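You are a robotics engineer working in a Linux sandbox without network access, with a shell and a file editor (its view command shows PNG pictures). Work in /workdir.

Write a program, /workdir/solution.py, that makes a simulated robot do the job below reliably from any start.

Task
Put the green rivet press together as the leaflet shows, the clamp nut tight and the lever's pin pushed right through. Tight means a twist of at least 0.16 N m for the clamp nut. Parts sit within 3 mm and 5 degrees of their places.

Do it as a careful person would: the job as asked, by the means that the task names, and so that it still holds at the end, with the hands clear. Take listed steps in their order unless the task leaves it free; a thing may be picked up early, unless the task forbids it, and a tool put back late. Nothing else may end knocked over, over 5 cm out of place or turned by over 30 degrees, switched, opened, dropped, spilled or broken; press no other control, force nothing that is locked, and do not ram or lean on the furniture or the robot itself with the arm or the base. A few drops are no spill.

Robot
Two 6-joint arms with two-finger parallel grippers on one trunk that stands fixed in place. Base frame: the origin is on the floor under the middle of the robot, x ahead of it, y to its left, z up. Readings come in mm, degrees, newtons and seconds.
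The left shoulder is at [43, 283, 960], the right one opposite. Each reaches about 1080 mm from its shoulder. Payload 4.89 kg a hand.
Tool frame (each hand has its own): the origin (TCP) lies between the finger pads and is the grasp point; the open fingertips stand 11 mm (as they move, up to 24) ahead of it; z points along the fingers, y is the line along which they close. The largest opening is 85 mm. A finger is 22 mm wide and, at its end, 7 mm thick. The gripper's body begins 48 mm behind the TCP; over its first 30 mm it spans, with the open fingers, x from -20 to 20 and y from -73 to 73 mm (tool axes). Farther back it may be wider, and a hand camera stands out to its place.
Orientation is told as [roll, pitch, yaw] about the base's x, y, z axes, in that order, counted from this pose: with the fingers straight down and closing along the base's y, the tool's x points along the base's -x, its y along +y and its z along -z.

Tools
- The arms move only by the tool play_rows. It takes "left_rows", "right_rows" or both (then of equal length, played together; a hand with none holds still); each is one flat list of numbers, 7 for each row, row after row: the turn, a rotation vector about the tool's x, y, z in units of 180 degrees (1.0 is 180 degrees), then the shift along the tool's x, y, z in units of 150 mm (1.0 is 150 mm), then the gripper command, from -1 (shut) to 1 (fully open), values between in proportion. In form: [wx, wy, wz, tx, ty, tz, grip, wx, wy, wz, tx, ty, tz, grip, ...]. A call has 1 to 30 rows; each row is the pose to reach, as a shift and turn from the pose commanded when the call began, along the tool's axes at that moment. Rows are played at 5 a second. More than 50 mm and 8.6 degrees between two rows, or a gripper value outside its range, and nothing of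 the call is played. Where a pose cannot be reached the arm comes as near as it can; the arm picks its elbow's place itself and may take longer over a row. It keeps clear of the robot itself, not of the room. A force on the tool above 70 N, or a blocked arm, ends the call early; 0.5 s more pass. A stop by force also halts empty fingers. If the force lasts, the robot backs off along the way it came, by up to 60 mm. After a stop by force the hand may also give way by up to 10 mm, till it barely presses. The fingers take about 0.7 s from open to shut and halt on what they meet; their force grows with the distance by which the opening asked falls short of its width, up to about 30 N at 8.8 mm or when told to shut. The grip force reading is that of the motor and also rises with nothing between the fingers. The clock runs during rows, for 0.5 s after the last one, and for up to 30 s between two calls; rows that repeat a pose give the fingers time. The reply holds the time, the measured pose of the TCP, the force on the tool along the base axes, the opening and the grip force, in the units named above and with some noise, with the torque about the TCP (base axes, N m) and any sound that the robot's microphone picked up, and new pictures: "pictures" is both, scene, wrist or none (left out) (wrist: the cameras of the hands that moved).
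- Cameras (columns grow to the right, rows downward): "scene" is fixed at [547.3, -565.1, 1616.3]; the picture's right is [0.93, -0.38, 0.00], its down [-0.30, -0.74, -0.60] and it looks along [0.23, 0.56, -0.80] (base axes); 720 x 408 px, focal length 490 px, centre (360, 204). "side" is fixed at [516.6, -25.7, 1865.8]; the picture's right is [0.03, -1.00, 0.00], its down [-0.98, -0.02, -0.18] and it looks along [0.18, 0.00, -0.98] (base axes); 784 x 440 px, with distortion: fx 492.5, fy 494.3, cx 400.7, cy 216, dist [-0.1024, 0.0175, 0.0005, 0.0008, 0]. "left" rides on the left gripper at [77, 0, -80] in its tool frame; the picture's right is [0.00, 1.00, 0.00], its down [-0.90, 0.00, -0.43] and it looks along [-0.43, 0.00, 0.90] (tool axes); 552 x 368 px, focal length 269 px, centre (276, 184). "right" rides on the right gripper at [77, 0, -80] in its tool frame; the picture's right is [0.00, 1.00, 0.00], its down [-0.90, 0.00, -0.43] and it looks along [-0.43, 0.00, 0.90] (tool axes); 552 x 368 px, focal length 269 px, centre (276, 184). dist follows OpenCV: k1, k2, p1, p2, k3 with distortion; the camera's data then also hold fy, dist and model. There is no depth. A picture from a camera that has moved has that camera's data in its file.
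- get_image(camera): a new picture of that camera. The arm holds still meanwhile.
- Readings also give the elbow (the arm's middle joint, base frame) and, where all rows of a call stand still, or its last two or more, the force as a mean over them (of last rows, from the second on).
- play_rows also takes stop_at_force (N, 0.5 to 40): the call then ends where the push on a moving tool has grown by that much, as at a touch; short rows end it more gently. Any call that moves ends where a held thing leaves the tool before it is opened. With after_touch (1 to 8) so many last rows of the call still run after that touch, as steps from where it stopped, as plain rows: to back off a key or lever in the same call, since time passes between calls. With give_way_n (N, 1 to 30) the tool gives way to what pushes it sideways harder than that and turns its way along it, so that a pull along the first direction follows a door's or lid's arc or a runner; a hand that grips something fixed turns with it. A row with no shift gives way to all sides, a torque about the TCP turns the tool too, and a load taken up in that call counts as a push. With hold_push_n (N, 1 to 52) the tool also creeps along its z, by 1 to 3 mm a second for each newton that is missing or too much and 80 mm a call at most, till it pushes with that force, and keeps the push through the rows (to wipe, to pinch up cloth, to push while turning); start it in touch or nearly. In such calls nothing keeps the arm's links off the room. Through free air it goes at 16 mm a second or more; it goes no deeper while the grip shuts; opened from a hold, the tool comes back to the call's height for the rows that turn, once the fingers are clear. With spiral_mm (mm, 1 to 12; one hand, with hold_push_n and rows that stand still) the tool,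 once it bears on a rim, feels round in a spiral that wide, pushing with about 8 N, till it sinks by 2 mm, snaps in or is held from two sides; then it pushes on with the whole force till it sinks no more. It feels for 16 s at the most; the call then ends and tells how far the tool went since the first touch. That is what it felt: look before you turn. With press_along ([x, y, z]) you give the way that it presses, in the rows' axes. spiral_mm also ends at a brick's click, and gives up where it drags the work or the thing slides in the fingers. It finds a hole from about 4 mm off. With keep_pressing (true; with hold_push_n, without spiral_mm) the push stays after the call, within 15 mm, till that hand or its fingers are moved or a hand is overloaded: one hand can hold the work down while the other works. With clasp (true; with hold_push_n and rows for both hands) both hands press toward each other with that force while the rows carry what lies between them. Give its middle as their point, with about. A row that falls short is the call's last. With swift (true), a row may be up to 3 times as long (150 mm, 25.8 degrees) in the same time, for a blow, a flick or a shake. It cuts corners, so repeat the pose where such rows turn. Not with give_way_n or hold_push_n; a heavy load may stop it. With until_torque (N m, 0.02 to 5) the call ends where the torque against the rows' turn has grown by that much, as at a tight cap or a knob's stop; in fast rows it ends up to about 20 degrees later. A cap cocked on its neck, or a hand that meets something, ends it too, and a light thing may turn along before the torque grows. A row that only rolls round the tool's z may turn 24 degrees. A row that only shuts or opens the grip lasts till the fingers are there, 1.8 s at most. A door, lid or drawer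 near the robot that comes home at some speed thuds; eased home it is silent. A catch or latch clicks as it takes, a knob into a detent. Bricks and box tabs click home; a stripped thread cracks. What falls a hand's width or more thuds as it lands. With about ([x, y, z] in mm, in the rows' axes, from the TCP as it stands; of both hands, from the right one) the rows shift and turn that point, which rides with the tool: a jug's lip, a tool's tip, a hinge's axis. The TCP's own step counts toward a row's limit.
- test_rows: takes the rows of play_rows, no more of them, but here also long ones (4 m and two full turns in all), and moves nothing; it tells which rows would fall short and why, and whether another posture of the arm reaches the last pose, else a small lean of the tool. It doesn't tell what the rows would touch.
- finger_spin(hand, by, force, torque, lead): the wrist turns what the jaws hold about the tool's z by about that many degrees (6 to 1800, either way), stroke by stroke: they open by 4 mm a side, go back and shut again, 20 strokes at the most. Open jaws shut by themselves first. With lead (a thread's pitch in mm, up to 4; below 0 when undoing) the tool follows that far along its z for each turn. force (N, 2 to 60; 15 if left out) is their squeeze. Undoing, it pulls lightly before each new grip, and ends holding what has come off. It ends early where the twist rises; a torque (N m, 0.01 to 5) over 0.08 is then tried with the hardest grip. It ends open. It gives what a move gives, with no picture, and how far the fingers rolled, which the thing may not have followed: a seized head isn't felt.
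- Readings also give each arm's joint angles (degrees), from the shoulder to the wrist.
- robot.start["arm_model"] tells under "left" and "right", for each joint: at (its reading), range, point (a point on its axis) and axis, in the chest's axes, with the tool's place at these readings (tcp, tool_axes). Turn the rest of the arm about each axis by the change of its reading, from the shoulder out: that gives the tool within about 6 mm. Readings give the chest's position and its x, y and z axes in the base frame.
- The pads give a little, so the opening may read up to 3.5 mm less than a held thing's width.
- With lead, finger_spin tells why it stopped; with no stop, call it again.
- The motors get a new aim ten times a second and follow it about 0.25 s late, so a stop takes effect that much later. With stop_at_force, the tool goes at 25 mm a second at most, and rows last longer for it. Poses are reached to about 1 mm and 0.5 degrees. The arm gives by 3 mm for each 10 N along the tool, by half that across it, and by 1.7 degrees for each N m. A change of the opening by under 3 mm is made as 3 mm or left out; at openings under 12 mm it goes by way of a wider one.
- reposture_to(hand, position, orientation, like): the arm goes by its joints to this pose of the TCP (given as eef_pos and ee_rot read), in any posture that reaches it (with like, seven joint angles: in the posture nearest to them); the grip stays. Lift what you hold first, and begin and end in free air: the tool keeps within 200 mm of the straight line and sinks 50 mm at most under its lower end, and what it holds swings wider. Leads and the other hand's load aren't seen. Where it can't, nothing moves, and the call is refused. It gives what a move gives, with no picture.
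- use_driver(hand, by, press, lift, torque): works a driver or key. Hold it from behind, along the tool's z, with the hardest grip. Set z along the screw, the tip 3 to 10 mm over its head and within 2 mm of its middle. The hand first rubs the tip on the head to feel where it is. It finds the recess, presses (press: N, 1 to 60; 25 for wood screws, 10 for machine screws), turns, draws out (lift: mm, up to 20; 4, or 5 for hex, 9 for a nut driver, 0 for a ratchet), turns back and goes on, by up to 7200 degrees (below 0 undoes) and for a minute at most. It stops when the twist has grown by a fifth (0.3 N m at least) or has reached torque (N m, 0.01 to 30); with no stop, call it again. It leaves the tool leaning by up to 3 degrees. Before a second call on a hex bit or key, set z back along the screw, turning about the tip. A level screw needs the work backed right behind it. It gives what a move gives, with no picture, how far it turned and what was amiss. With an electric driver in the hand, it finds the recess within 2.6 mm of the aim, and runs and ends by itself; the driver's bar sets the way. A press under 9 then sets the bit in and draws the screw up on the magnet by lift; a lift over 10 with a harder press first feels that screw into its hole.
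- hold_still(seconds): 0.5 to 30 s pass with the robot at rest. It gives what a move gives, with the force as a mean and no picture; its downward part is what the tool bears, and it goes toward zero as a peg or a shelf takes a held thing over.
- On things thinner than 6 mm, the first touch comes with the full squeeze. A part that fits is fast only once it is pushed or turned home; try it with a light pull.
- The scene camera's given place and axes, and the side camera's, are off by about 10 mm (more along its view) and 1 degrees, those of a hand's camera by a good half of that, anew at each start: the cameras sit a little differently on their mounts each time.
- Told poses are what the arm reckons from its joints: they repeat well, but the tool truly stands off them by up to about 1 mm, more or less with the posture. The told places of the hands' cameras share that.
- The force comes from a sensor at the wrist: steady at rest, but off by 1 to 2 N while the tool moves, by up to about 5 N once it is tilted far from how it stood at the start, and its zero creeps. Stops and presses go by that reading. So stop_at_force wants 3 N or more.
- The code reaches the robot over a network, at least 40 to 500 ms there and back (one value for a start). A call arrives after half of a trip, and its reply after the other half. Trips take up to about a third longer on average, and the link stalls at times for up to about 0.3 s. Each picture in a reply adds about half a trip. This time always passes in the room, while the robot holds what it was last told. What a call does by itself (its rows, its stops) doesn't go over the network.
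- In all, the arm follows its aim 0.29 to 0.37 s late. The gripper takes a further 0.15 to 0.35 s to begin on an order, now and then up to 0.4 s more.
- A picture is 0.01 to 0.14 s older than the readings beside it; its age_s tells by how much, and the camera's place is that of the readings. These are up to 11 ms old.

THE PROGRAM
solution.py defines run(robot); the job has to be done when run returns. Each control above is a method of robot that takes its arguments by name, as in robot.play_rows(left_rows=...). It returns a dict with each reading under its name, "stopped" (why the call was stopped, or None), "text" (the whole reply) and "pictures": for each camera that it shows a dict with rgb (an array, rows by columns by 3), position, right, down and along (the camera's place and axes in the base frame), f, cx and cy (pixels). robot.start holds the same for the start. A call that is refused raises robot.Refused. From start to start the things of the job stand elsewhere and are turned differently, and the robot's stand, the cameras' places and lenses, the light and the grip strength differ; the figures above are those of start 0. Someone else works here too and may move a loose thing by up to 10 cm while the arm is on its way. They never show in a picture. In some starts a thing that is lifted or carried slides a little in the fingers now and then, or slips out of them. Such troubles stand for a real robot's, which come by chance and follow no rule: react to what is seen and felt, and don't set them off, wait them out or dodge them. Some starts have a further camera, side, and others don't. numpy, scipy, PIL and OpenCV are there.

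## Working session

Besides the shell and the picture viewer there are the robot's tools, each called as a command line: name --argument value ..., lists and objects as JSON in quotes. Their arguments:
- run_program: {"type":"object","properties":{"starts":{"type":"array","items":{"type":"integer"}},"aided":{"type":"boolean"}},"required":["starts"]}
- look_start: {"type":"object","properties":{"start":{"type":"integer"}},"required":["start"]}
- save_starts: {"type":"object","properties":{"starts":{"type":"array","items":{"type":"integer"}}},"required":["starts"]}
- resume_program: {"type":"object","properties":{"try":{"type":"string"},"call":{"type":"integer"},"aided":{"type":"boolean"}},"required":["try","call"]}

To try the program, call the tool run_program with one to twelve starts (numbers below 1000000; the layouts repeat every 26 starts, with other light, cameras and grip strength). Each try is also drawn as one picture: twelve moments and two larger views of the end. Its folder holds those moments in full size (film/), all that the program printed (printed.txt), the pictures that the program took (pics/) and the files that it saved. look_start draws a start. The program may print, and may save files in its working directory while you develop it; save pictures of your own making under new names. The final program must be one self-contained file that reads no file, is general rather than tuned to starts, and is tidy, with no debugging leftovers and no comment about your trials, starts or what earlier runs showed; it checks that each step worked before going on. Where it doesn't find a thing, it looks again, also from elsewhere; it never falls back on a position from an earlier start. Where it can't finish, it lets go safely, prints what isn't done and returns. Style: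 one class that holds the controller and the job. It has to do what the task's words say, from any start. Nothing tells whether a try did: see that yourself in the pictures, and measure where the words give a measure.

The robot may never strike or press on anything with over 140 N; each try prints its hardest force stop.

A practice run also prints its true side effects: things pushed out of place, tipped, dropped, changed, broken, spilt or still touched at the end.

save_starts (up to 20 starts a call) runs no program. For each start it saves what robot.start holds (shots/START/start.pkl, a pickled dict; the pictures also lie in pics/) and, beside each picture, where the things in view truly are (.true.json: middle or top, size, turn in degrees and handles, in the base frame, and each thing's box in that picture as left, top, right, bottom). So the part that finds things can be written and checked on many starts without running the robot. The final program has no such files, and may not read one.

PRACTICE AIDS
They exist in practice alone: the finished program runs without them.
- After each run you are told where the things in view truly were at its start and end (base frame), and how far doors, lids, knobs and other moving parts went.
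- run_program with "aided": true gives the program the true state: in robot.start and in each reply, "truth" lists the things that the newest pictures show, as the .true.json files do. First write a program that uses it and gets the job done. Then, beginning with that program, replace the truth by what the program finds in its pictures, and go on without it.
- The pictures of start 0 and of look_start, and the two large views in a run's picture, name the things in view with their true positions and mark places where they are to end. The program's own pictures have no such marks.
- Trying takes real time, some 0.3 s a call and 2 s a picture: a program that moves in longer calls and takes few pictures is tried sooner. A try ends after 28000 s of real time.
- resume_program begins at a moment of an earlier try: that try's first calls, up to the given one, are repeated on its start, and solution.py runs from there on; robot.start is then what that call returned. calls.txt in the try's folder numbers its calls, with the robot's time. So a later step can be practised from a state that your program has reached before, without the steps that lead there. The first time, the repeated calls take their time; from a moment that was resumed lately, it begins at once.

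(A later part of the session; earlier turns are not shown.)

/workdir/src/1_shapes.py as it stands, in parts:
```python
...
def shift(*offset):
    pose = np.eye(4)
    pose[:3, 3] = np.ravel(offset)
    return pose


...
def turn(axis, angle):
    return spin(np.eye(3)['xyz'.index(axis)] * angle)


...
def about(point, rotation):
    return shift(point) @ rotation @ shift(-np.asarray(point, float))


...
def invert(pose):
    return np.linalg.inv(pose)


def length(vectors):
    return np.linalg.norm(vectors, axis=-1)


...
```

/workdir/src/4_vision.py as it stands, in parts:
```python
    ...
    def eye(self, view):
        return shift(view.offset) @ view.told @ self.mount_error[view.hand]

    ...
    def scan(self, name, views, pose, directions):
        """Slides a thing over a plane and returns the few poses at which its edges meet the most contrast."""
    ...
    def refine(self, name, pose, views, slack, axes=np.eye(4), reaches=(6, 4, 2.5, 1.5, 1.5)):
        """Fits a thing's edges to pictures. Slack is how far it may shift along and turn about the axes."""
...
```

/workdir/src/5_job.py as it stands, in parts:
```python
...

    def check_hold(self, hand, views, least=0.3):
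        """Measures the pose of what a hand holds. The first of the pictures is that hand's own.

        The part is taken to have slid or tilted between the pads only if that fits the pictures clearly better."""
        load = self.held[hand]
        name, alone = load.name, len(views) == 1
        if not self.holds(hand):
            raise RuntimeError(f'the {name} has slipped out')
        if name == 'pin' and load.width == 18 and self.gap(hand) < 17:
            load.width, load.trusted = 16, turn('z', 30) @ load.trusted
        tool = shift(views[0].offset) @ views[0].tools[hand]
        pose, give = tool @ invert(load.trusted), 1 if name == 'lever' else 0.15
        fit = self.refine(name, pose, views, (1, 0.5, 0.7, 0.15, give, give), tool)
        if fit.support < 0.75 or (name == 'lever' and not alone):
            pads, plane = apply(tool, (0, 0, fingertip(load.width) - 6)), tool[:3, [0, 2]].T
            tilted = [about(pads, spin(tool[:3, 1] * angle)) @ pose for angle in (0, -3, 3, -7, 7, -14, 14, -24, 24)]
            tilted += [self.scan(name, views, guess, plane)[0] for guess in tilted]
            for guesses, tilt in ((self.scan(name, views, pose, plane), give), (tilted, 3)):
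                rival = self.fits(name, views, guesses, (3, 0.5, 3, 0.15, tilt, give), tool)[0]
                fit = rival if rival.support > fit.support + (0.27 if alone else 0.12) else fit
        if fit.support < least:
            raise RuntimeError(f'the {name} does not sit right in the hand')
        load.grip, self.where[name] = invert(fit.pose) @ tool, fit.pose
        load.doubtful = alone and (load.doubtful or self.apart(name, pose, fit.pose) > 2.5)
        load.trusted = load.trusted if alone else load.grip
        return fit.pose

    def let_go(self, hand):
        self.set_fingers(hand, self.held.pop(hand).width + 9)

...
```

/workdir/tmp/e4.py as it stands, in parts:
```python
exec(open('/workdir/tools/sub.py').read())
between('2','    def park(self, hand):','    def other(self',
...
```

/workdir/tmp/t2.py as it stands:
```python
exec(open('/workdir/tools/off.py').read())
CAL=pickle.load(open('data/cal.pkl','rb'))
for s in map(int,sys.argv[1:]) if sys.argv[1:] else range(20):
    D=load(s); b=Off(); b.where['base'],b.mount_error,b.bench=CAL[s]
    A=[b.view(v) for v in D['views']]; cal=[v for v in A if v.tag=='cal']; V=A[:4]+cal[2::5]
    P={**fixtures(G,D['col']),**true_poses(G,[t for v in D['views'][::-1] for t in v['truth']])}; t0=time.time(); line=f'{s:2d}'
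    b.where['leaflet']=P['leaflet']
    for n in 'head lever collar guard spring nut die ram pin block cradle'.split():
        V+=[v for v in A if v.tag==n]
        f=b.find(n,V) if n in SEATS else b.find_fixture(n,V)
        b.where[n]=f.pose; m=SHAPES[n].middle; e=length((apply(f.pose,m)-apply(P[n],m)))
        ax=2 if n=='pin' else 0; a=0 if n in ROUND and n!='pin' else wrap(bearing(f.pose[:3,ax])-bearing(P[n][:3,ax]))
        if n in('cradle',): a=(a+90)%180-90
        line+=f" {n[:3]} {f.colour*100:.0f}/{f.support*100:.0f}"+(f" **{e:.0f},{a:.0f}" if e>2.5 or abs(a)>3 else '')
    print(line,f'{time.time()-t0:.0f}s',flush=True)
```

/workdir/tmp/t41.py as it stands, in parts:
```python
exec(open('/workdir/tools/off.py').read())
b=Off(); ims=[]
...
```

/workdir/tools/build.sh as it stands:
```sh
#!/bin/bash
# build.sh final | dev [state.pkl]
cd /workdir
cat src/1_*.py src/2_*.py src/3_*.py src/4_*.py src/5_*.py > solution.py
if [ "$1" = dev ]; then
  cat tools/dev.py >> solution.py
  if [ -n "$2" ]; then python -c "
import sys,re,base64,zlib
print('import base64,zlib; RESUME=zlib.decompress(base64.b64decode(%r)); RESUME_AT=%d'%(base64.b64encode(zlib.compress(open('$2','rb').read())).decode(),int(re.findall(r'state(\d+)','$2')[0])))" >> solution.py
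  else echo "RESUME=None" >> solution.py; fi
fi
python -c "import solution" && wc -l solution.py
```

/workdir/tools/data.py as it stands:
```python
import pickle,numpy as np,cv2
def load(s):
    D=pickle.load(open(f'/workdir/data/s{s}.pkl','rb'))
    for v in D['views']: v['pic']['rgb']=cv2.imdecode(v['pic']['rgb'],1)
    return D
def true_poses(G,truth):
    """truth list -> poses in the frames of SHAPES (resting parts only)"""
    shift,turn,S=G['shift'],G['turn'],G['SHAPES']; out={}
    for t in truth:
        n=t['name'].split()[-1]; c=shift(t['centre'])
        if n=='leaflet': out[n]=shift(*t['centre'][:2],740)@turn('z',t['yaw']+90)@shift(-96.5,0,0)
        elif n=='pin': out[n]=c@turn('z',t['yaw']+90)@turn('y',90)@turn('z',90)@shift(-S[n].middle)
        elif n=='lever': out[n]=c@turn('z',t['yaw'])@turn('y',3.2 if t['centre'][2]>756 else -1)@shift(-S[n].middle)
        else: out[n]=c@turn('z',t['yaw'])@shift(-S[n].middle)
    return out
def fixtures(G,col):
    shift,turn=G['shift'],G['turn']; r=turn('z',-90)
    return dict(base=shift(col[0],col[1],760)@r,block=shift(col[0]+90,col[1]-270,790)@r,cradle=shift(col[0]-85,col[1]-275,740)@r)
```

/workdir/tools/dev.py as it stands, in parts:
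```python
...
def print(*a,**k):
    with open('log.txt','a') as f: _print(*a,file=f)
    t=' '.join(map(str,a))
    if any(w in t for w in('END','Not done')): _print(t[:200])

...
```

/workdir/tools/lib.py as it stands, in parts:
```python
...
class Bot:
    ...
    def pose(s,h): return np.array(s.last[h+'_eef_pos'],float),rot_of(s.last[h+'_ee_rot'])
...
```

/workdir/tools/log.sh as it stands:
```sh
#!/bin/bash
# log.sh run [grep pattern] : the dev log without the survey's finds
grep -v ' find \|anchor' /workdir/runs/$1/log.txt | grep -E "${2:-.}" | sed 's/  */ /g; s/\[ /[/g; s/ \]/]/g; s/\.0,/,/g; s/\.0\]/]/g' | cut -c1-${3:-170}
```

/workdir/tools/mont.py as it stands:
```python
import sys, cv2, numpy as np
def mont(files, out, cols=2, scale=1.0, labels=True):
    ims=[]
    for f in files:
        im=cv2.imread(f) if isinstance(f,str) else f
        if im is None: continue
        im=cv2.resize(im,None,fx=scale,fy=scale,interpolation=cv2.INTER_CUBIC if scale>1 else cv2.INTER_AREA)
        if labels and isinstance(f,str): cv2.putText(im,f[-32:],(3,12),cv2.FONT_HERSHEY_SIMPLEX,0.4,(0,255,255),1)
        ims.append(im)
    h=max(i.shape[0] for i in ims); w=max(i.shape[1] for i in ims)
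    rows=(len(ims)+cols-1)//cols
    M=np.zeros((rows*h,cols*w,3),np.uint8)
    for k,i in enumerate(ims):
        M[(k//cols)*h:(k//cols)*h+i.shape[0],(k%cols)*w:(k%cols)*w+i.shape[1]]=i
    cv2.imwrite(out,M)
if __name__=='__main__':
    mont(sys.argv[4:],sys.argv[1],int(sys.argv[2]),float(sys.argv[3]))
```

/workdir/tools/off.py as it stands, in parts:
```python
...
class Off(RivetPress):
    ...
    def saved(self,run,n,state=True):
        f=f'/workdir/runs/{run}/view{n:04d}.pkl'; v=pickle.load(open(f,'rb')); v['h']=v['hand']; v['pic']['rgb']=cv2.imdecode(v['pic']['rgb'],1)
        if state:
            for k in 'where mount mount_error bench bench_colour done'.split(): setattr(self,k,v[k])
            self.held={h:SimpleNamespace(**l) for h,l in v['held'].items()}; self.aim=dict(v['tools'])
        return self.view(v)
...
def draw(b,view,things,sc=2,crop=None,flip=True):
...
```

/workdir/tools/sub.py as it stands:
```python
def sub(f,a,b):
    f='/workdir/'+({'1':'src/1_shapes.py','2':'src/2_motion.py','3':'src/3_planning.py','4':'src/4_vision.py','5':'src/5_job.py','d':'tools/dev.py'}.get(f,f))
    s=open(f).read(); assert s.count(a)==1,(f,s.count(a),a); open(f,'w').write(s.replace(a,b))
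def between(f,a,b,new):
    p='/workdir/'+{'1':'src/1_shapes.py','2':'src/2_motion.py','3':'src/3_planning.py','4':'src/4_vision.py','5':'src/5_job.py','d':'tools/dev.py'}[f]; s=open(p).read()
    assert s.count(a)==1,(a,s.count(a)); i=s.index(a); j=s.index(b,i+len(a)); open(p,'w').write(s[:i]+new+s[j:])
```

```bash
cd /workdir; export OMP_NUM_THREADS=1 OPENBLAS_NUM_THREADS=1; cat > tmp/t42.py <<'EOF'
exec(open('/workdir/tools/off.py').read())
import re,inspect
src=open('/workdir/src/5_job.py').read(); i=src.index('    def check_hold'); j=src.index('    def let_go')
def variant(g):
    d={}; exec('class V:\n'+src[i:j].replace('else 0.12',f'else {g}'),G,d); return d['V'].check_hold
VS={g:variant(g) for g in (0.04,0.08,0.12)}
b=Off()
for run in sys.argv[1:]:
    log=open(f'/workdir/runs/{run}/log.txt').read(); log=log[log.index('ACROSS lever'):]
    ns=[int(n) for n in re.findall(r'\[(\d+) \d+s\]\s+hold lever',log)]
    for n in (ns[1],):
        vs=[b.saved(run,k) for k in (n-1,n)]; hand=vs[0].hand; base=b.where['base']
        for v in vs:
            f=b.refine('base',base,[v],(0.6,0.6,0.6,.01,.01,.01),reaches=(4,2.5,1.5,1.5)); v.offset=base[:3,3]-f.pose[:3,3]
        L=b.held[hand]; g0=L.trusted; ref=b.check_hold(hand,vs); 
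        for g,fn in VS.items():
            out=[]
            for P in [np.eye(4)]+[shift(d,0,0) for d in (-8,-5,-3,3,5,8)]+[shift(0,0,d) for d in(-3,3)]+[about((108,0,0),turn('y',a)) for a in(-6,-2,2,6)]:
                L.trusted=P@g0
                try: p=fn(b,hand,vs); out.append(length((p-ref)[:3,3]))
                except RuntimeError: out.append(-1)
            print(run,n,g,np.array(out),flush=True)
EOF
(python tmp/t42.py 031_start0 031_start2 031_start4 > tmp/o1.txt &  python tmp/t42.py 031_start6 031_start7 033_start0 > tmp/o2.txt; wait); cat tmp/o1.txt tmp/o2.txt
```

```text
031_start0 492 0.04 [0.  0.1 0.1 0.1 1.5 0.1 7.3 0.1 0.1 0.1 0.1 0.1 0.1]
031_start0 492 0.08 [0.  0.1 0.1 0.1 1.5 4.6 7.3 0.1 0.1 0.1 0.1 0.1 0.1]
031_start0 492 0.12 [0.  0.1 5.5 0.1 1.5 4.6 7.3 0.5 0.1 0.1 0.1 0.3 0.1]
031_start2 589 0.04 [0.  0.  6.1 0.  0.  5.1 7.9 0.  0.  0.  0.1 0.  0. ]
031_start2 589 0.08 [0.  0.  6.1 0.  2.7 5.1 7.9 0.  7.9 0.  0.1 0.  0. ]
031_start2 589 0.12 [ 0.   0.   6.1  2.1  2.7  5.1  7.9 14.2  7.9  0.   0.1  0.   0. ]
031_start4 460 0.04 [0.  0.  0.  0.  0.  0.  0.  0.  0.  0.  0.1 0.2 0. ]
031_start4 460 0.08 [0.  0.  0.  0.  0.  5.  7.8 0.  0.  0.  0.1 0.2 0. ]
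031_start4 460 0.12 [0.  0.  0.  2.  3.  5.  7.8 0.  0.  0.  0.1 0.2 0. ]
031_start6 483 0.04 [0.  0.  0.  0.  0.  0.  0.  0.1 0.1 0.  0.1 0.  0. ]
031_start6 483 0.08 [0.  0.  0.  0.  0.  0.  0.  0.1 0.1 0.  0.1 0.  0. ]
031_start6 483 0.12 [0.  0.  0.  0.  0.  5.2 0.  0.1 0.1 0.  0.1 0.  0. ]
031_start7 488 0.04 [0.  0.  0.1 0.  3.1 5.9 5.9 0.3 0.3 0.  0.1 0.1 0. ]
031_start7 488 0.08 [0.  0.  0.1 0.  3.1 5.6 7.7 0.3 0.3 0.  0.1 0.1 0. ]
031_start7 488 0.12 [0.  0.  0.1 2.7 3.1 5.6 7.7 0.3 0.3 0.  0.1 0.1 0. ]
033_start0 495 0.04 [1.2 1.3 1.3 4.9 1.3 4.6 1.3 1.3 1.3 1.3 1.  1.2 0.2]
033_start0 495 0.08 [0.  1.3 1.3 4.9 2.5 4.6 7.4 1.3 1.3 1.3 1.  1.2 0.2]
033_start0 495 0.12 [0.  1.3 1.3 1.3 2.5 4.6 7.4 1.3 1.3 1.3 1.  0.1 0.2]
```

```bash
cd /workdir; export OMP_NUM_THREADS=1 OPENBLAS_NUM_THREADS=1; cat > tmp/t43.py <<'EOF'
exec(open('/workdir/tools/off.py').read())
b=Off(); ims=[]
for run,n in (('031_start2',589),('031_start7',488),('033_start0',495)):
    vs=[b.saved(run,k) for k in (n-1,n)]; hand=vs[0].hand; base=b.where['base']
    for v in vs:
        f=b.refine('base',base,[v],(0.6,0.6,0.6,.01,.01,.01),reaches=(4,2.5,1.5,1.5)); v.offset=base[:3,3]-f.pose[:3,3]
    ref=b.check_hold(hand,vs)
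    for v in vs: ims.append(draw(b,v,{'lever':ref},1.4,flip=True))
    tool=shift(vs[0].offset)@vs[0].tools[hand]
    print(run,' '.join(f"{d}:"+'/'.join(f"{b.refine('lever',ref@shift(d,0,0),[v],[.3]*6,reaches=(1.5,)).support:.2f}" for v in vs) for d in range(-9,10)))
mont(ims,'/workdir/tmp/m.png',2)
EOF
python tmp/t43.py
```

```text
031_start2 -9:0.69/0.64 -8:0.69/0.68 -7:0.69/0.65 -6:0.72/0.66 -5:0.73/0.61 -4:0.74/0.61 -3:0.69/0.63 -2:0.66/0.64 -1:0.56/0.68 0:0.66/0.76 1:0.68/0.65 2:0.67/0.66 3:0.64/0.60 4:0.61/0.62 5:0.59/0.55 6:0.60/0.60 7:0.57/0.59 8:0.58/0.60 9:0.53/0.60
031_start7 -9:0.62/0.40 -8:0.62/0.42 -7:0.65/0.36 -6:0.66/0.45 -5:0.70/0.39 -4:0.73/0.37 -3:0.76/0.44 -2:0.74/0.45 -1:0.72/0.40 0:0.79/0.55 1:0.77/0.41 2:0.71/0.39 3:0.72/0.40 4:0.67/0.35 5:0.67/0.41 6:0.67/0.37 7:0.65/0.39 8:0.66/0.40 9:0.65/0.37
033_start0 -9:0.53/0.62 -8:0.52/0.62 -7:0.57/0.68 -6:0.58/0.63 -5:0.56/0.65 -4:0.56/0.64 -3:0.56/0.63 -2:0.52/0.66 -1:0.58/0.62 0:0.60/0.63 1:0.54/0.73 2:0.54/0.63 3:0.50/0.58 4:0.51/0.58 5:0.48/0.55 6:0.49/0.57 7:0.48/0.58 8:0.48/0.57 9:0.48/0.56
```

View /workdir/tmp/m.png

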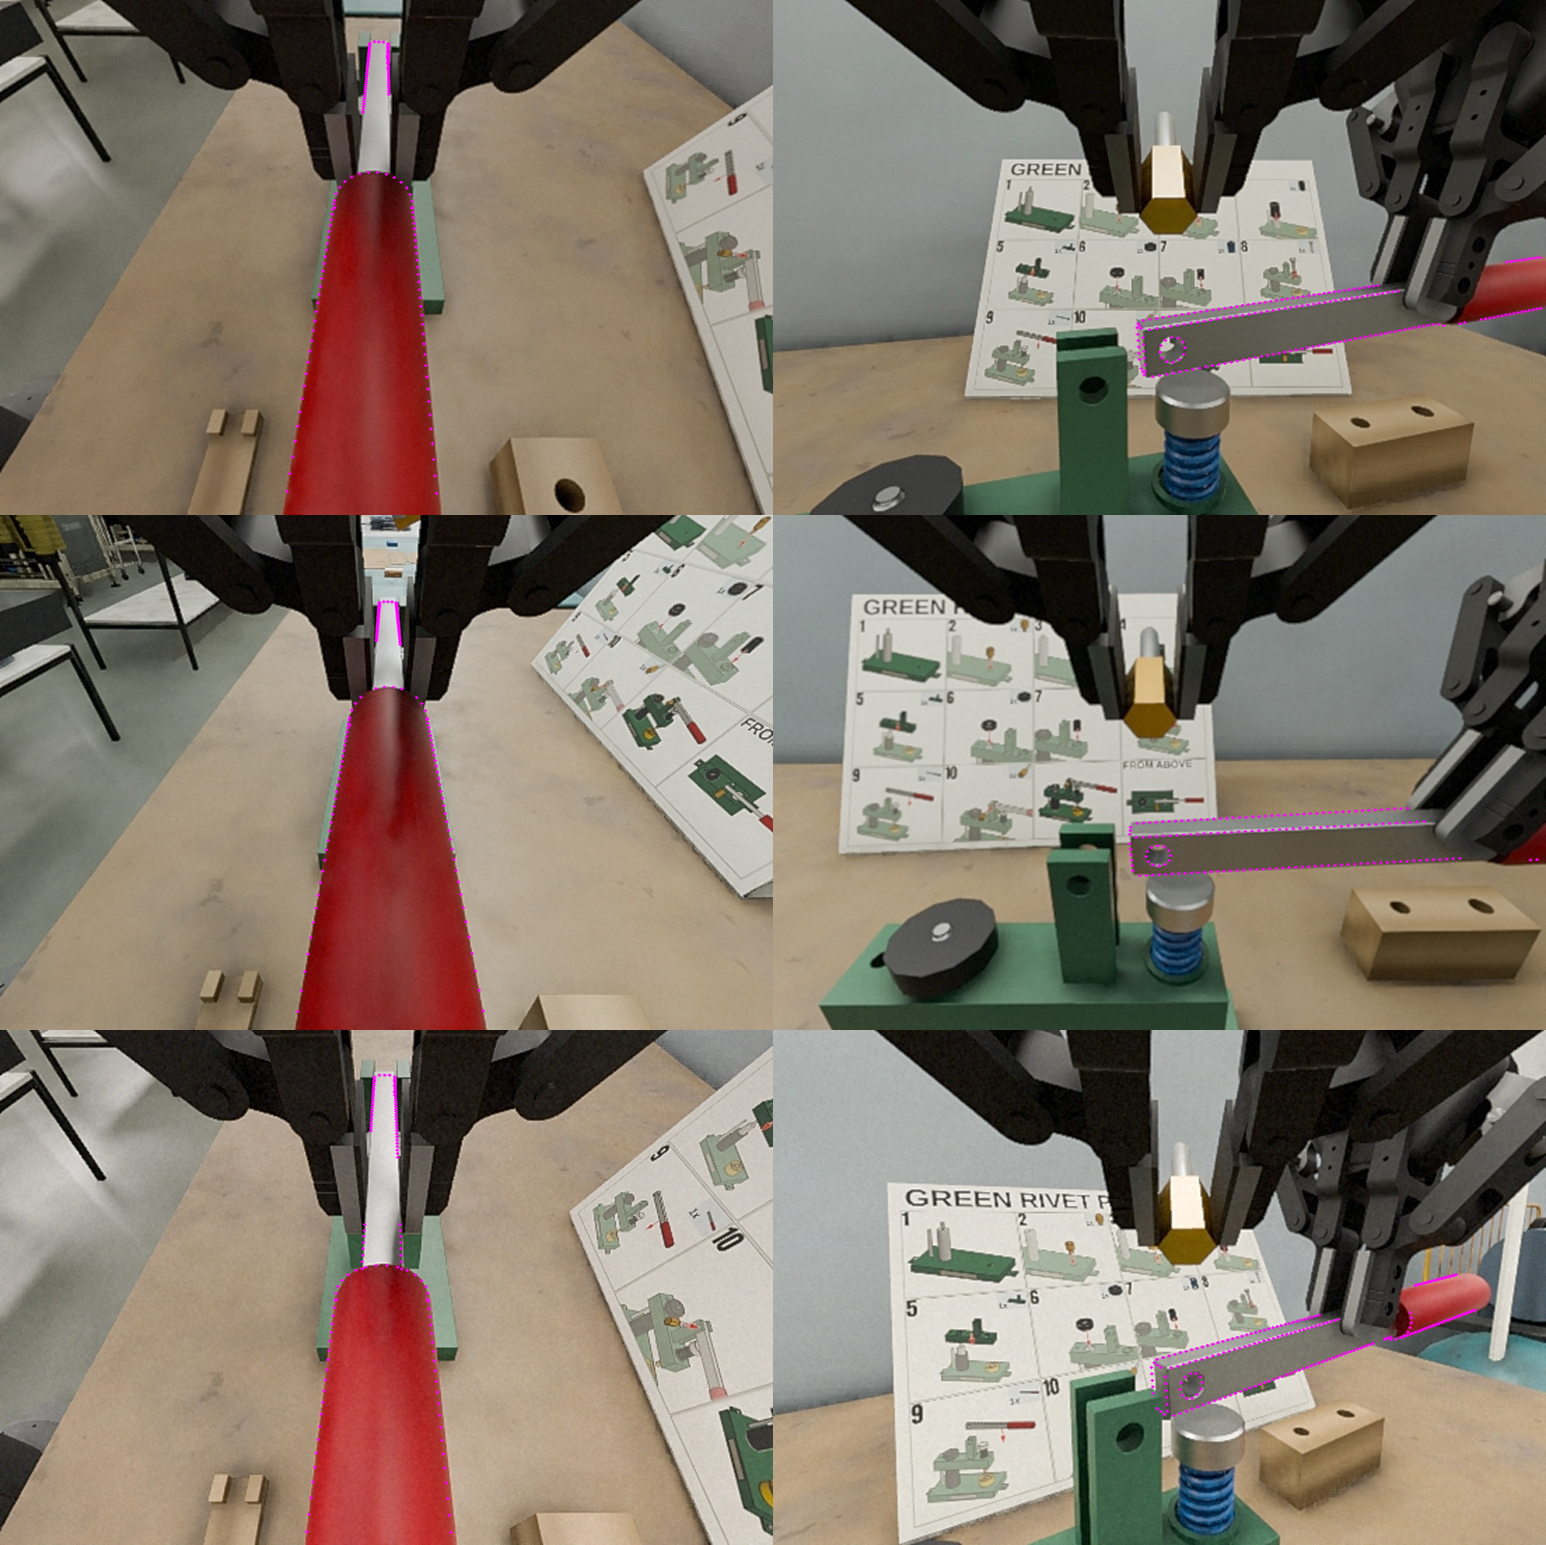

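```bash
cd /workdir; export OMP_NUM_THREADS=1 OPENBLAS_NUM_THREADS=1; cat > tmp/t44.py <<'EOF'
exec(open('/workdir/tools/off.py').read())
import re
b=Off()
for run in sys.argv[1:]:
    log=open(f'/workdir/runs/{run}/log.txt').read(); log=log[log.index('ACROSS lever'):]
    ns=[int(n) for n in re.findall(r'\[(\d+) \d+s\]\s+hold lever',log)]
    for n in ns[:2]:
        vs=[b.saved(run,k) for k in (n-1,n)]; hand=vs[0].hand; base=b.where['base']
        if b.held[hand].outside is not None: continue
        for v in vs:
            f=b.refine('base',base,[v],(0.6,0.6,0.6,.01,.01,.01),reaches=(4,2.5,1.5,1.5)); v.offset=base[:3,3]-f.pose[:3,3]
        ref=b.check_hold(hand,vs)
        for tag,use,k in (('side',vs[1:],.5),('both',vs,.5)):
            out=[]
            for d in (0,-8,-5,-3.3,3,5.2,8):
                T=ref@shift(d,0,0); T=b.refine('lever',T,vs,(.01,.5,.7,.15,1,1),T).pose; b.where['lever']=T
                S=b.scan('lever',use,T,k*T[:3,[0,2]].T*[[1],[.2]]); out.append((invert(ref)@S[0])[0,3])
            print(run,n,tag,np.array(out),flush=True)
EOF
(python tmp/t44.py 031_start0 031_start2 031_start4 > tmp/o1.txt &  python tmp/t44.py 031_start6 031_start7 033_start0 030_start0 > tmp/o2.txt; wait); cat tmp/o1.txt tmp/o2.txt
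```

```text
031_start0 489 side [-0.  -0.5 -0.5 -1.   0.  -0.  -1. ]
031_start0 489 both [-0.  -0.5 -1.2 -1.  -0.7 -0.8 -1. ]
031_start0 492 side [-0.   0.3  0.3  0.4 -0.  -0.   0.5]
031_start0 492 both [ 0.   0.3  0.3  0.5  0.  -1.6 -1.8]
031_start2 586 side [ 0.  -8.  -0.5 -0.3  0.  -0.  -0.3]
031_start2 586 both [-0.7 -8.  -0.5 -0.3 -0.7 -0.8 -0.3]
031_start2 589 side [-0.  -8.   0.2 -0.3 -0.  -0.  -0.3]
031_start2 589 both [ 0.  -0.5 -0.5 -0.3 -0.  -0.  -0.3]
031_start4 457 side [ 0.   0.2  0.2  0.4 -0.  -0.1  0.5]
031_start4 457 both [ 0.  -1.2 -0.5 -1.1 -0.  -0.  -0.2]
031_start4 460 side [ 0.   0.2  0.2 -0.3  0.  -0.  -0.2]
031_start4 460 both [ 0.  -0.5 -0.5 -0.3  0.  -0.  -0.3]
031_start6 480 side [ 0.  -0.5 -0.5 -0.3 -0.  -0.  -0.2]
031_start6 480 both [ 0.  -0.5  0.3 -0.3 -0.  -0.  -0.2]
031_start6 483 side [ 0.  -0.5  0.2 -0.3  0.  -0.1 -0.2]
031_start6 483 both [ 0.  -0.5  0.2 -0.3 -0.  -0.1 -0.3]
031_start7 485 side [ 0.  -0.5  0.3 -0.3  0.  -0.  -0.2]
031_start7 485 both [ 0.  -0.5  0.3 -0.3  0.  -0.  -0.2]
031_start7 488 side [ 0.  -0.5  0.2 -0.3  0.  -0.  -0.2]
031_start7 488 both [ 0.  -0.5  0.2 -0.3  0.  -0.  -0.2]
033_start0 492 side [0.  0.3 0.3 1.2 1.5 1.5 1.3]
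033_start0 492 both [ 0.   0.3  0.3  0.5  0.  -0.  -0.2]
033_start0 495 side [1.5 1.  1.  1.2 1.5 1.4 1.3]
033_start0 495 both [ 0.8  1.   1.  -0.3  1.5 -0.  -0.2]Traceback (most recent call last):
  File "/workdir/tmp/t44.py", line 5, in <module>
    log=open(f'/workdir/runs/{run}/log.txt').read(); log=log[log.index('ACROSS lever'):]
        ~~~~^^^^^^^^^^^^^^^^^^^^^^^^^^^^^^^^
FileNotFoundError: [Errno 2] No such file or directory: '/workdir/runs/030_start0/log.txt'
```

```bash
cd /workdir; export OMP_NUM_THREADS=1 OPENBLAS_NUM_THREADS=1; cat > tmp/e5.py <<'EOF'
exec(open('/workdir/tools/sub.py').read())
sub('5','''        if fit.support < least:
''','''        if name == 'lever' and not alone and load.outside is None:
            slid = self.scan(name, views[1:], fit.pose, fit.pose[:3, [0, 2]].T * [[0.5], [0.2]])[0]
            fit = self.refine(name, slid, views, (0.5, 0.5, 0.5, 0.15, 0.5, 0.5), tool, reaches=(2.5, 1.5, 1.5))
        if fit.support < least:
''')
EOF
python tmp/e5.py; sed -i 's/for g in (0.04,0.08,0.12)/for g in (0.12,)/' tmp/t42.py
(python tmp/t42.py 031_start0 031_start2 031_start4 > tmp/o1.txt &  python tmp/t42.py 031_start6 031_start7 033_start0 > tmp/o2.txt; wait); cat tmp/o1.txt tmp/o2.txt
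tools/build.sh dev runs/031_start1/state0424.pkl; (python tmp/t2.py $(seq 0 19) > tmp/bench.txt 2>&1 &)
```

```text
031_start0 492 0.12 [0.  0.  0.1 0.  0.  0.3 0.1 0.4 0.  0.  0.  0.3 0. ]
031_start2 589 0.12 [ 0.   0.   0.   0.   0.1  0.   7.9 14.2  7.9  0.   0.   0.   0. ]
031_start4 460 0.12 [0.  0.  0.  0.1 0.  0.1 0.1 0.  0.  0.  0.  0.  0. ]
031_start6 483 0.12 [0. 0. 0. 0. 0. 0. 0. 0. 0. 0. 0. 0. 0.]
031_start7 488 0.12 [0.  0.  0.  0.1 0.  0.1 0.1 0.1 0.4 0.  0.  0.1 0. ]
033_start0 495 0.12 [0.  0.1 0.1 0.1 0.1 0.  0.3 0.2 0.1 0.1 0.2 0.  0.1]
1708 solution.py
```

resume_program --try "runs/031_start1" --call 424 --aided true

```text
start 1: the program ran to its end; ended at 1900 s after 241 calls; force stops 0; side effects: rp ram on the floor; picture: runs/035_start1/film.png
truly, at the start (base frame, mm): brass rivet die middle [930.0, -220.0, 793.0], turned -90.0 degrees; die guard middle [762.0, 192.0, 749.0], turned -65.0 degrees; column collar middle [1058.0, 261.0, 770.0], turned 147.0 degrees; press head middle [992.0, 64.0, 786.0], turned 127.0 degrees; return spring middle [876.0, 168.0, 755.0], turned 89.0 degrees; press ram middle [818.0, -293.0, 787.0], turned -124.0 degrees; press lever middle [755.0, -260.0, 758.0], turned -90.0 degrees; pivot pin middle [989.0, -311.0, 748.0], turned -67.0 degrees; clamp nut middle [948.0, 332.0, 748.0], turned -11.0 degrees
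truly, at the end (base frame, mm): brass rivet die middle [840.0, -50.0, 763.0], turned -90.0 degrees; die guard middle [839.0, -49.0, 769.0], turned -112.0 degrees; column collar middle [839.0, 50.0, 790.0], turned 89.0 degrees; press head middle [840.0, 11.0, 866.0], turned -90.0 degrees; return spring middle [840.0, -49.0, 864.0], turned 178.0 degrees; press lever middle [747.0, -265.0, 763.0], turned -69.0 degrees; pivot pin middle [989.0, -311.0, 748.0], turned -67.0 degrees; clamp nut middle [840.0, 50.0, 858.0], turned -49.0 degrees
Not done: ram, lever, pin, straightening
[665 1900s] END cpu 234
```

```bash
cd /workdir; tools/log.sh 035_start1 '.' 190 | grep -v ' head ' | head -40; cat tmp/bench.txt; cat runs/035_start1/calls.txt | sed -n '432,442p' | cut -c1-260
```

```text
[425 1203s] STEP fit ram cpu 1
[425 1203s] plan ram right cost 2.4 open 46 w 28 pick [814.9 -293.5 845.1] yaw 0 lean 10 -> [839.2 -53.2 902.7] yaw 75 lean 10 16s
[428 1224s] polish ram col 0.70 sup 0.80 err [0.3 -0.3 0.2] true [818, -293, 787] yaw -124 tilt 0
[431 1230s] polish ram col 0.73 sup 0.88 err [0.5 -0.3 0.2] true [818, -293, 787] yaw -124 tilt 0
 STOP 436 stopped in row 4 (right hand): the held thing left the tool; the commanded pose is now the measured one
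[437 1241s] TROUBLE RuntimeError('the ram has slipped out') ['fetch', 'pick', 'check_hold', 'check_hold']
ram: the ram has slipped out
[437 1241s] LOSE ram err [1.1 -0.2 45.7] true [818, -293, 787] yaw -122 tilt 0
[448 1267s] sits ram False [-0.4 0.6 1.7] sup 0.46 col 0.04 err [21.6 243.6 59.6] true [818, -293, 787] yaw -122 tilt 0
[451 1273s] refind ram [818.9 -292.7 787.1] up 1.0 views 1 col 0.77 sup 0.78 err [0.9 0.3 0.1] 7s
[454 1282s] refind ram [818.2 -293. 787.1] up 1.0 views 2 col 0.76 sup 0.85 err [0.2 -0. 0.1] 12s
[454 1282s] plan ram right cost 2.4 open 46 w 28 pick [815.2 -293. 844.9] yaw 0 lean 10 -> [839.2 -53.1 902.7] yaw 75 lean 10 9s
[457 1305s] polish ram col 0.76 sup 0.81 err [0.1 0. 0.1] true [818, -293, 787] yaw -122 tilt 0
[460 1310s] polish ram col 0.77 sup 0.86 err [0.3 -0. 0.1] true [818, -293, 787] yaw -122 tilt 0
[466 1321s] hold ram gap 27.6 shift [-0. -0.2 -0.1] turn [0.1 0. -0.] sup 0.83 err [0.4 -0.2 0.2] true [818, -293, 832] yaw -122 tilt 0
 STOP 467 stopped in row 7 (right hand): the held thing left the tool; the commanded pose is now the measured one
[467 1324s] TROUBLE RuntimeError('the right hand was stopped on its way') ['logged', 'fit', 'present', 'travel']
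ram: the right hand was stopped on its way
[467 1324s] LOSE ram err [1.1 17.8 121.7] true [818, -293, 832] yaw -122 tilt 0
[478 1350s] sits ram False [-0.1 0.9 1.4] sup 0.43 col 0.04 err [57.9 188.9 96.3] true [782, -238, 750] yaw 175 tilt 84
[481 1356s] refind ram [778.2 -236.9 750.6] up 0.1 views 1 col 0.50 sup 0.40 err [-3.8 1.1 0.6] 7s
[484 1365s] refind ram [777.3 -237.8 750.6] up 0.1 views 2 col 0.34 sup 0.53 err [-4.7 0.2 0.6] 11s
[487 1380s] refind ram [777.2 -237.7 750.7] up 0.1 views 3 col 0.41 sup 0.52 err [-4.8 0.3 0.7] 14s
[487 1380s] plan ram none 0s
[487 1380s] RELAY ram none 3s
[487 1380s] RELAY lever right cost 8.2 open 41 w 23.4 pick [754.6 -306.3 776.9] yaw 90 lean 20 -> [728.9 224.8 773.1] yaw 90 lean 16 5s
[490 1404s] polish lever col 0.78 sup 0.83 err [0.3 0.2 0.7] true [755, -260, 758] yaw -90 tilt 3
[493 1410s] polish lever col 0.75 sup 0.81 err [0.2 0.4 0.7] true [755, -260, 758] yaw -90 tilt 3
 STOP 499 stopped in row 7 (right hand): the held thing left the tool; the commanded pose is now the measured one
[501 1425s] TROUBLE RuntimeError('the lever has slipped out') ['bring_near', 'pick', 'check_hold', 'check_hold']
ram: the lever has slipped out
[501 1425s] LOSE lever err [2.7 3.1 42.4] true [753, -263, 761] yaw -89 tilt 65
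[504 1434s] plan ram none 0s
[504 1434s] RELAY ram right cost 6.5 open 46 w 28 pick [781.4 -205.6 777.4] yaw 82 lean 20 -> [722.9 -52.9 777.4] yaw -45 lean 20 3s
[509 1444s] polish ram col 0.44 sup 0.45 err [-6.1 -2.7 0.7] true [782, -238, 750] yaw 175 tilt 84
[513 1450s] polish ram col 0.42 sup 0.34 err [1.1 1.1 0.7] true [782, -238, 750] yaw 175 tilt 84
[513 1450s] LOSE ram err [-6.1 -2.7 0.7] true [782, -238, 750] yaw 175 tilt 84
[517 1460s] refind ram [761.8 -174.1 750.6] up 0.1 views 1 col 0.37 sup 0.51 err [-20.2 63.9 0.6] 6s
[520 1469s] refind ram [762. -177. 750.7] up 0.1 views 2 col 0.34 sup 0.55 err [-20. 61. 0.7] 14s
[523 1484s] refind ram [781.8 -238.2 750.9] up 0.1 views 3 col 0.45 sup 0.71 err [-0.2 -0.2 0.9] 14s
 0 hea 61/76 lev 87/89 col 67/95 gua 57/69 **99,0 spr 63/88 nut 68/92 die 42/73 ram 44/75 pin 49/83 blo 57/70 cra 40/57 56s
 1 hea 40/75 lev 88/66 col 63/64 gua 64/66 spr 62/66 nut 68/81 die 42/65 ram 71/89 pin 38/51 blo 51/56 cra 40/45 **13,-0 52s
 2 hea 59/72 lev 70/75 col 65/91 gua 72/88 spr 53/81 nut 67/60 die 44/69 ram 58/68 pin 53/57 blo 50/56 cra 47/47 54s
 3 hea 59/84 lev 86/69 col 61/89 gua 69/82 spr 60/57 nut 81/77 die 31/65 ram 69/81 pin 57/65 blo 52/54 cra 30/60 59s
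 4 hea 76/79 lev 80/74 col 58/66 gua 67/82 spr 61/69 nut 62/80 die 44/69 ram 41/62 pin 59/59 blo 52/59 cra 43/67 58s
 5 hea 62/88 lev 82/78 col 65/74 gua 30/77 **87,0 spr 59/78 nut 67/80 die 34/76 ram 68/63 pin 41/65 blo 53/72 cra 42/71 54s
 6 hea 72/84 lev 63/80 col 67/77 gua 66/91 spr 68/92 nut 61/92 die 35/79 ram 56/80 pin 42/74 blo 52/61 cra 47/71 54s
 7 hea 65/85 lev 89/71 col 65/94 gua 64/94 spr 58/70 nut 74/93 die 43/79 ram 81/86 pin 41/79 blo 54/82 cra 36/54 55s
 8 hea 77/86 lev 85/67 col 55/90 gua 65/94 spr 61/81 nut 72/88 die 26/86 ram 70/92 pin 41/82 blo 49/85 cra 38/74 56s
 9 hea 55/82 lev 87/76 col 61/87 gua 69/90 spr 72/79 nut 64/82 die 48/71 ram 70/80 pin 42/69 blo 54/68 cra 44/81 56s
10 hea 74/85 lev 86/82 col 62/92 gua 64/95 spr 48/87 nut 71/84 die 43/77 ram 37/80 pin 47/67 blo 57/67 cra 43/74 59s
11 hea 42/81 lev 80/69 col 62/81 gua 66/87 spr 46/71 nut 63/89 die 42/73 ram 40/78 pin 41/62 blo 52/69 cra 36/70 59s
12 hea 62/70 lev 71/77 col 69/93 gua 63/89 spr 59/58 nut 62/77 die 27/74 ram 63/79 pin 37/69 blo 54/69 cra 33/68 52s
432 1232.0 s play_rows
433 1234.4 s play_rows
434 1236.7 s play_rows
435 1239.2 s play_rows
436 1240.7 s play_rows
437 1241.1 s get_image
438 1243.5 s play_rows
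439 1246.4 s play_rows
440 1249.2 s play_rows
441 1251.1 s play_rows
442 1252.6 s play_rows
```

View /workdir/runs/035_start1/film.png

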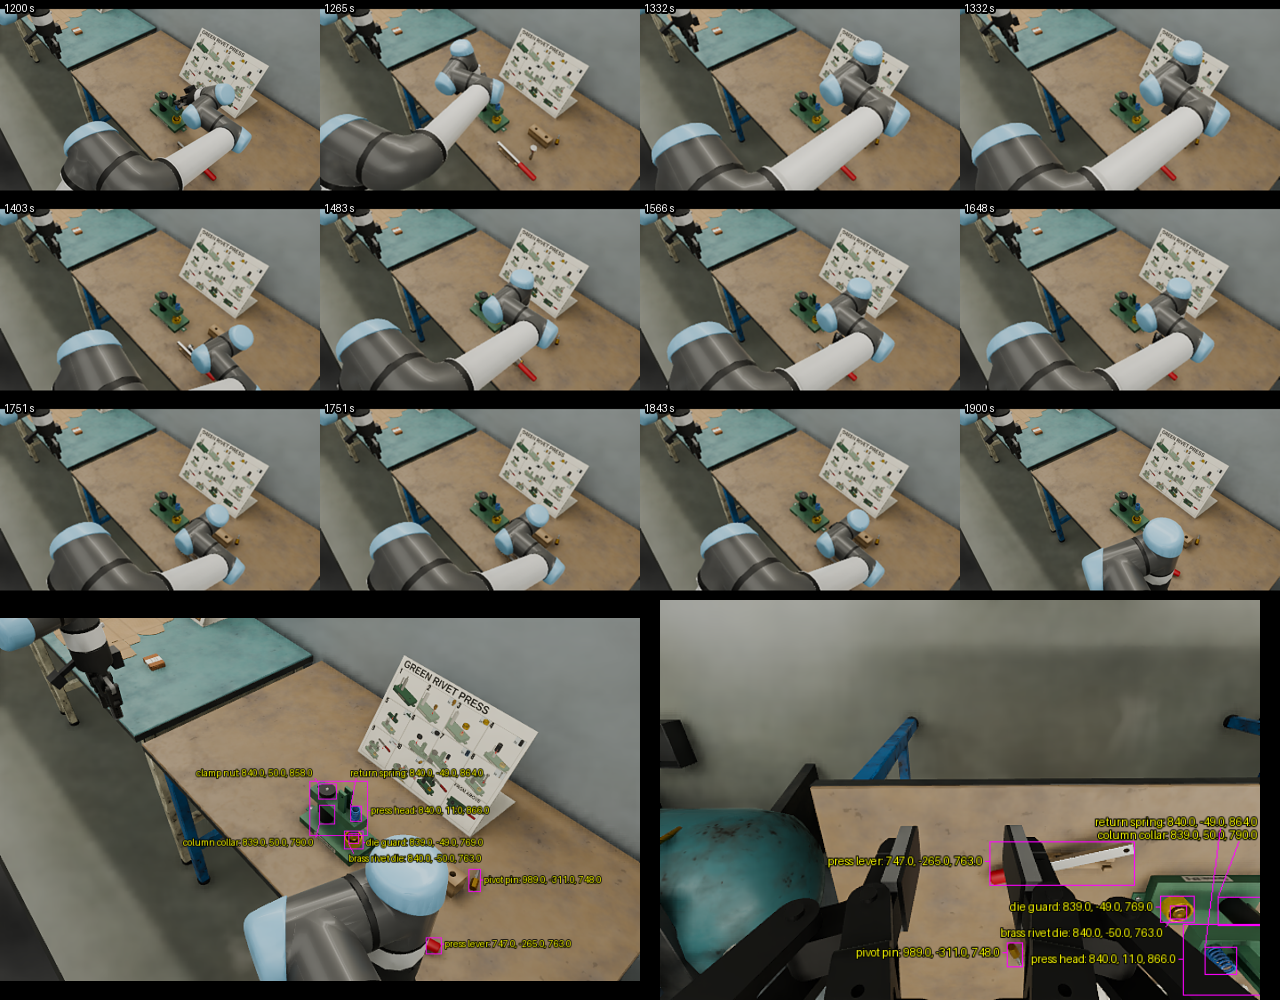

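```bash
cd /workdir; tools/log.sh 035_start1 '.' 190 | grep -v ' head ' | sed -n '41,95p'; grep -c 'left the tool' runs/0[23]*/log.txt | tr '\n' ' '
```

```text
[523 1484s] plan ram none 0s
[523 1484s] RELAY ram right cost 6.4 open 46 w 28 pick [785.7 -206.1 777.6] yaw 83 lean 20 -> [722.9 -52.9 777.4] yaw -45 lean 20 2s
[526 1505s] polish ram col 0.57 sup 0.62 err [-0.3 -0.1 0.9] true [782, -238, 750] yaw 175 tilt 84
[529 1510s] polish ram col 0.42 sup 0.69 err [-0.4 0.5 1.1] true [782, -238, 750] yaw 175 tilt 84
[531 1514s] LOSE ram err [-0.4 0.5 1.1] true [782, -238, 750] yaw 175 tilt 84
[531 1514s] TROUBLE RuntimeError('the fingers met something on the way to the ram') ['fit', 'fetch', 'bring_near', 'pick']
ram: the fingers met something on the way to the ram
[542 1537s] sits ram False [-0.2 0.4 1.5] sup 0.35 col 0.03 err [57.8 188.4 96.4] true [782, -238, 750] yaw 175 tilt 84
[545 1542s] refind ram [777.7 -237.5 750.6] up 0.1 views 1 col 0.47 sup 0.49 err [-4.3 0.5 0.6] 6s
[548 1552s] refind ram [777.6 -237.6 750.6] up 0.1 views 2 col 0.51 sup 0.50 err [-4.4 0.4 0.6] 12s
[552 1568s] refind ram [780.6 -237.7 750.7] up 0.1 views 3 col 0.57 sup 0.52 err [-1.4 0.3 0.7] 14s
[552 1568s] plan ram none 0s
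[552 1568s] RELAY ram right cost 6.4 open 46 w 28 pick [785.5 -205.7 777.4] yaw 81 lean 20 -> [722.9 -52.9 777.4] yaw -45 lean 20 3s
[555 1588s] polish ram col 0.60 sup 0.47 err [-2. 0.9 0.6] true [782, -238, 750] yaw 175 tilt 84
[558 1594s] polish ram col 0.51 sup 0.47 err [-1.4 1.6 0.7] true [782, -238, 750] yaw 175 tilt 84
[560 1598s] LOSE ram err [-1.4 1.6 0.7] true [782, -238, 750] yaw 175 tilt 84
[560 1598s] TROUBLE RuntimeError('the fingers met something on the way to the ram') ['fit', 'fetch', 'bring_near', 'pick']
ram: the fingers met something on the way to the ram
[570 1619s] sits ram False [-1. 0.5 1.7] sup 0.46 col 0.03 err [57. 188.5 96.6] true [782, -238, 750] yaw 175 tilt 84
[573 1625s] refind ram [777.4 -237.5 750.6] up 0.1 views 1 col 0.48 sup 0.50 err [-4.6 0.5 0.6] 6s
[576 1634s] refind ram [777.5 -237.6 750.6] up 0.1 views 2 col 0.51 sup 0.52 err [-4.5 0.4 0.6] 13s
[579 1650s] refind ram [782. -237.9 750.7] up 0.1 views 3 col 0.57 sup 0.70 err [0. 0.1 0.7] 16s
[579 1650s] plan ram none 0s
[579 1650s] RELAY ram right cost 6.5 open 46 w 28 pick [785.8 -205.8 777.5] yaw 83 lean 20 -> [722.9 -52.9 777.4] yaw -45 lean 20 2s
[582 1670s] polish ram col 0.54 sup 0.44 err [-0.2 0.2 0.7] true [782, -238, 750] yaw 175 tilt 84
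[585 1676s] polish ram col 0.47 sup 0.53 err [-0.3 0.3 0.7] true [782, -238, 750] yaw 175 tilt 84
[587 1680s] LOSE ram err [-0.3 0.3 0.7] true [782, -238, 750] yaw 175 tilt 84
[587 1680s] TROUBLE RuntimeError('the fingers met something on the way to the ram') ['fit', 'fetch', 'bring_near', 'pick']
ram: the fingers met something on the way to the ram
[597 1701s] sits ram False [-0.4 0.6 2.1] sup 0.44 col 0.04 err [57.6 188.6 97.] true [782, -238, 750] yaw 175 tilt 84
[600 1707s] refind ram [777.6 -237.7 750.6] up 0.1 views 1 col 0.46 sup 0.47 err [-4.4 0.3 0.6] 7s
[603 1716s] refind ram [777.6 -237.7 750.6] up 0.1 views 2 col 0.51 sup 0.51 err [-4.4 0.3 0.6] 11s
[606 1732s] refind ram [778.5 -237.1 750.6] up 0.1 views 3 col 0.57 sup 0.43 err [-3.5 0.9 0.6] 15s
[606 1732s] plan ram none 0s
[606 1732s] RELAY ram right cost 7.0 open 46 w 28 pick [784.5 -205.3 777.4] yaw 79 lean 20 -> [722.9 -52.9 777.4] yaw -45 lean 20 2s
[609 1752s] polish ram col 0.60 sup 0.45 err [-1.7 0.9 0.6] true [782, -238, 750] yaw 175 tilt 84
[612 1757s] polish ram col 0.47 sup 0.48 err [-1.5 1.5 0.6] true [782, -238, 750] yaw 175 tilt 84
[614 1762s] LOSE ram err [-1.5 1.5 0.6] true [782, -238, 750] yaw 175 tilt 84
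[614 1762s] TROUBLE RuntimeError('the fingers met something on the way to the ram') ['fit', 'fetch', 'bring_near', 'pick']
ram: the fingers met something on the way to the ram
[624 1783s] sits ram False [-0.2 0.7 1.9] sup 0.49 col 0.05 err [57.8 188.6 96.8] true [782, -238, 750] yaw 175 tilt 84
[627 1789s] refind ram [777.7 -237.7 750.6] up 0.1 views 1 col 0.43 sup 0.47 err [-4.3 0.3 0.6] 7s
[631 1800s] refind ram [777.6 -237.9 750.6] up 0.1 views 2 col 0.48 sup 0.54 err [-4.4 0.1 0.6] 13s
[636 1818s] refind ram [782.1 -237.9 750.7] up 0.1 views 3 col 0.57 sup 0.72 err [0.1 0.1 0.7] 19s
[636 1818s] plan ram none 0s
[636 1818s] RELAY ram right cost 6.5 open 46 w 28 pick [786. -205.8 777.4] yaw 83 lean 20 -> [722.9 -52.9 777.4] yaw -45 lean 20 2s
[639 1838s] polish ram col 0.56 sup 0.45 err [-0. 0.2 0.7] true [782, -238, 750] yaw 175 tilt 84
[642 1843s] polish ram col 0.44 sup 0.44 err [0.9 1.1 0.6] true [782, -238, 750] yaw 175 tilt 84
[648 1854s] hold ram gap 26.8 shift [1.2 0.5 5.7] turn [-0. -7.2 -0.] sup 0.53 DOUBT err [1.3 -1.1 2.9] true [782, -236, 789] yaw 178 tilt 74
[651 1864s] TROUBLE RuntimeError('the ram does not sit right in the hand') ['bring_near', 'set_down', 'check_hold', 'check_hold']
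ram: the ram does not sit right in the hand
[655 1874s] TROUBLE RuntimeError('the ram sits too badly in the hand') ['logged', 'fit', 'present']
ram: the ram sits too badly in the hand
 STOP 660 stopped in row 16 (right hand): the held thing left the tool; the commanded pose is now the measured one
[663 1893s] LOSE ram err [31.2 -141.3 91.8] true [702, -31, 798] yaw 47 tilt 73
runs/023_start0/log.txt:0 runs/024_start0/log.txt:0 runs/025_start1/log.txt:0 runs/025_start2/log.txt:0 runs/025_start3/log.txt:0 runs/025_start4/log.txt:0 runs/025_start5/log.txt:1 runs/025_start6/log.txt:0 runs/025_start7/log.txt:0 runs/025_start8/log.txt:0 runs/031_start0/log.txt:0 runs/031_start1/log.txt:3 runs/031_start2/log.txt:0 runs/031_start4/log.txt:0 runs/031_start6/log.txt:0 runs/031_start7/log.txt:0 runs/032_start0/log.txt:0 runs/033_start0/log.txt:0 runs/034_start1/log.txt:3 runs/035_start1/log.txt:4 
```

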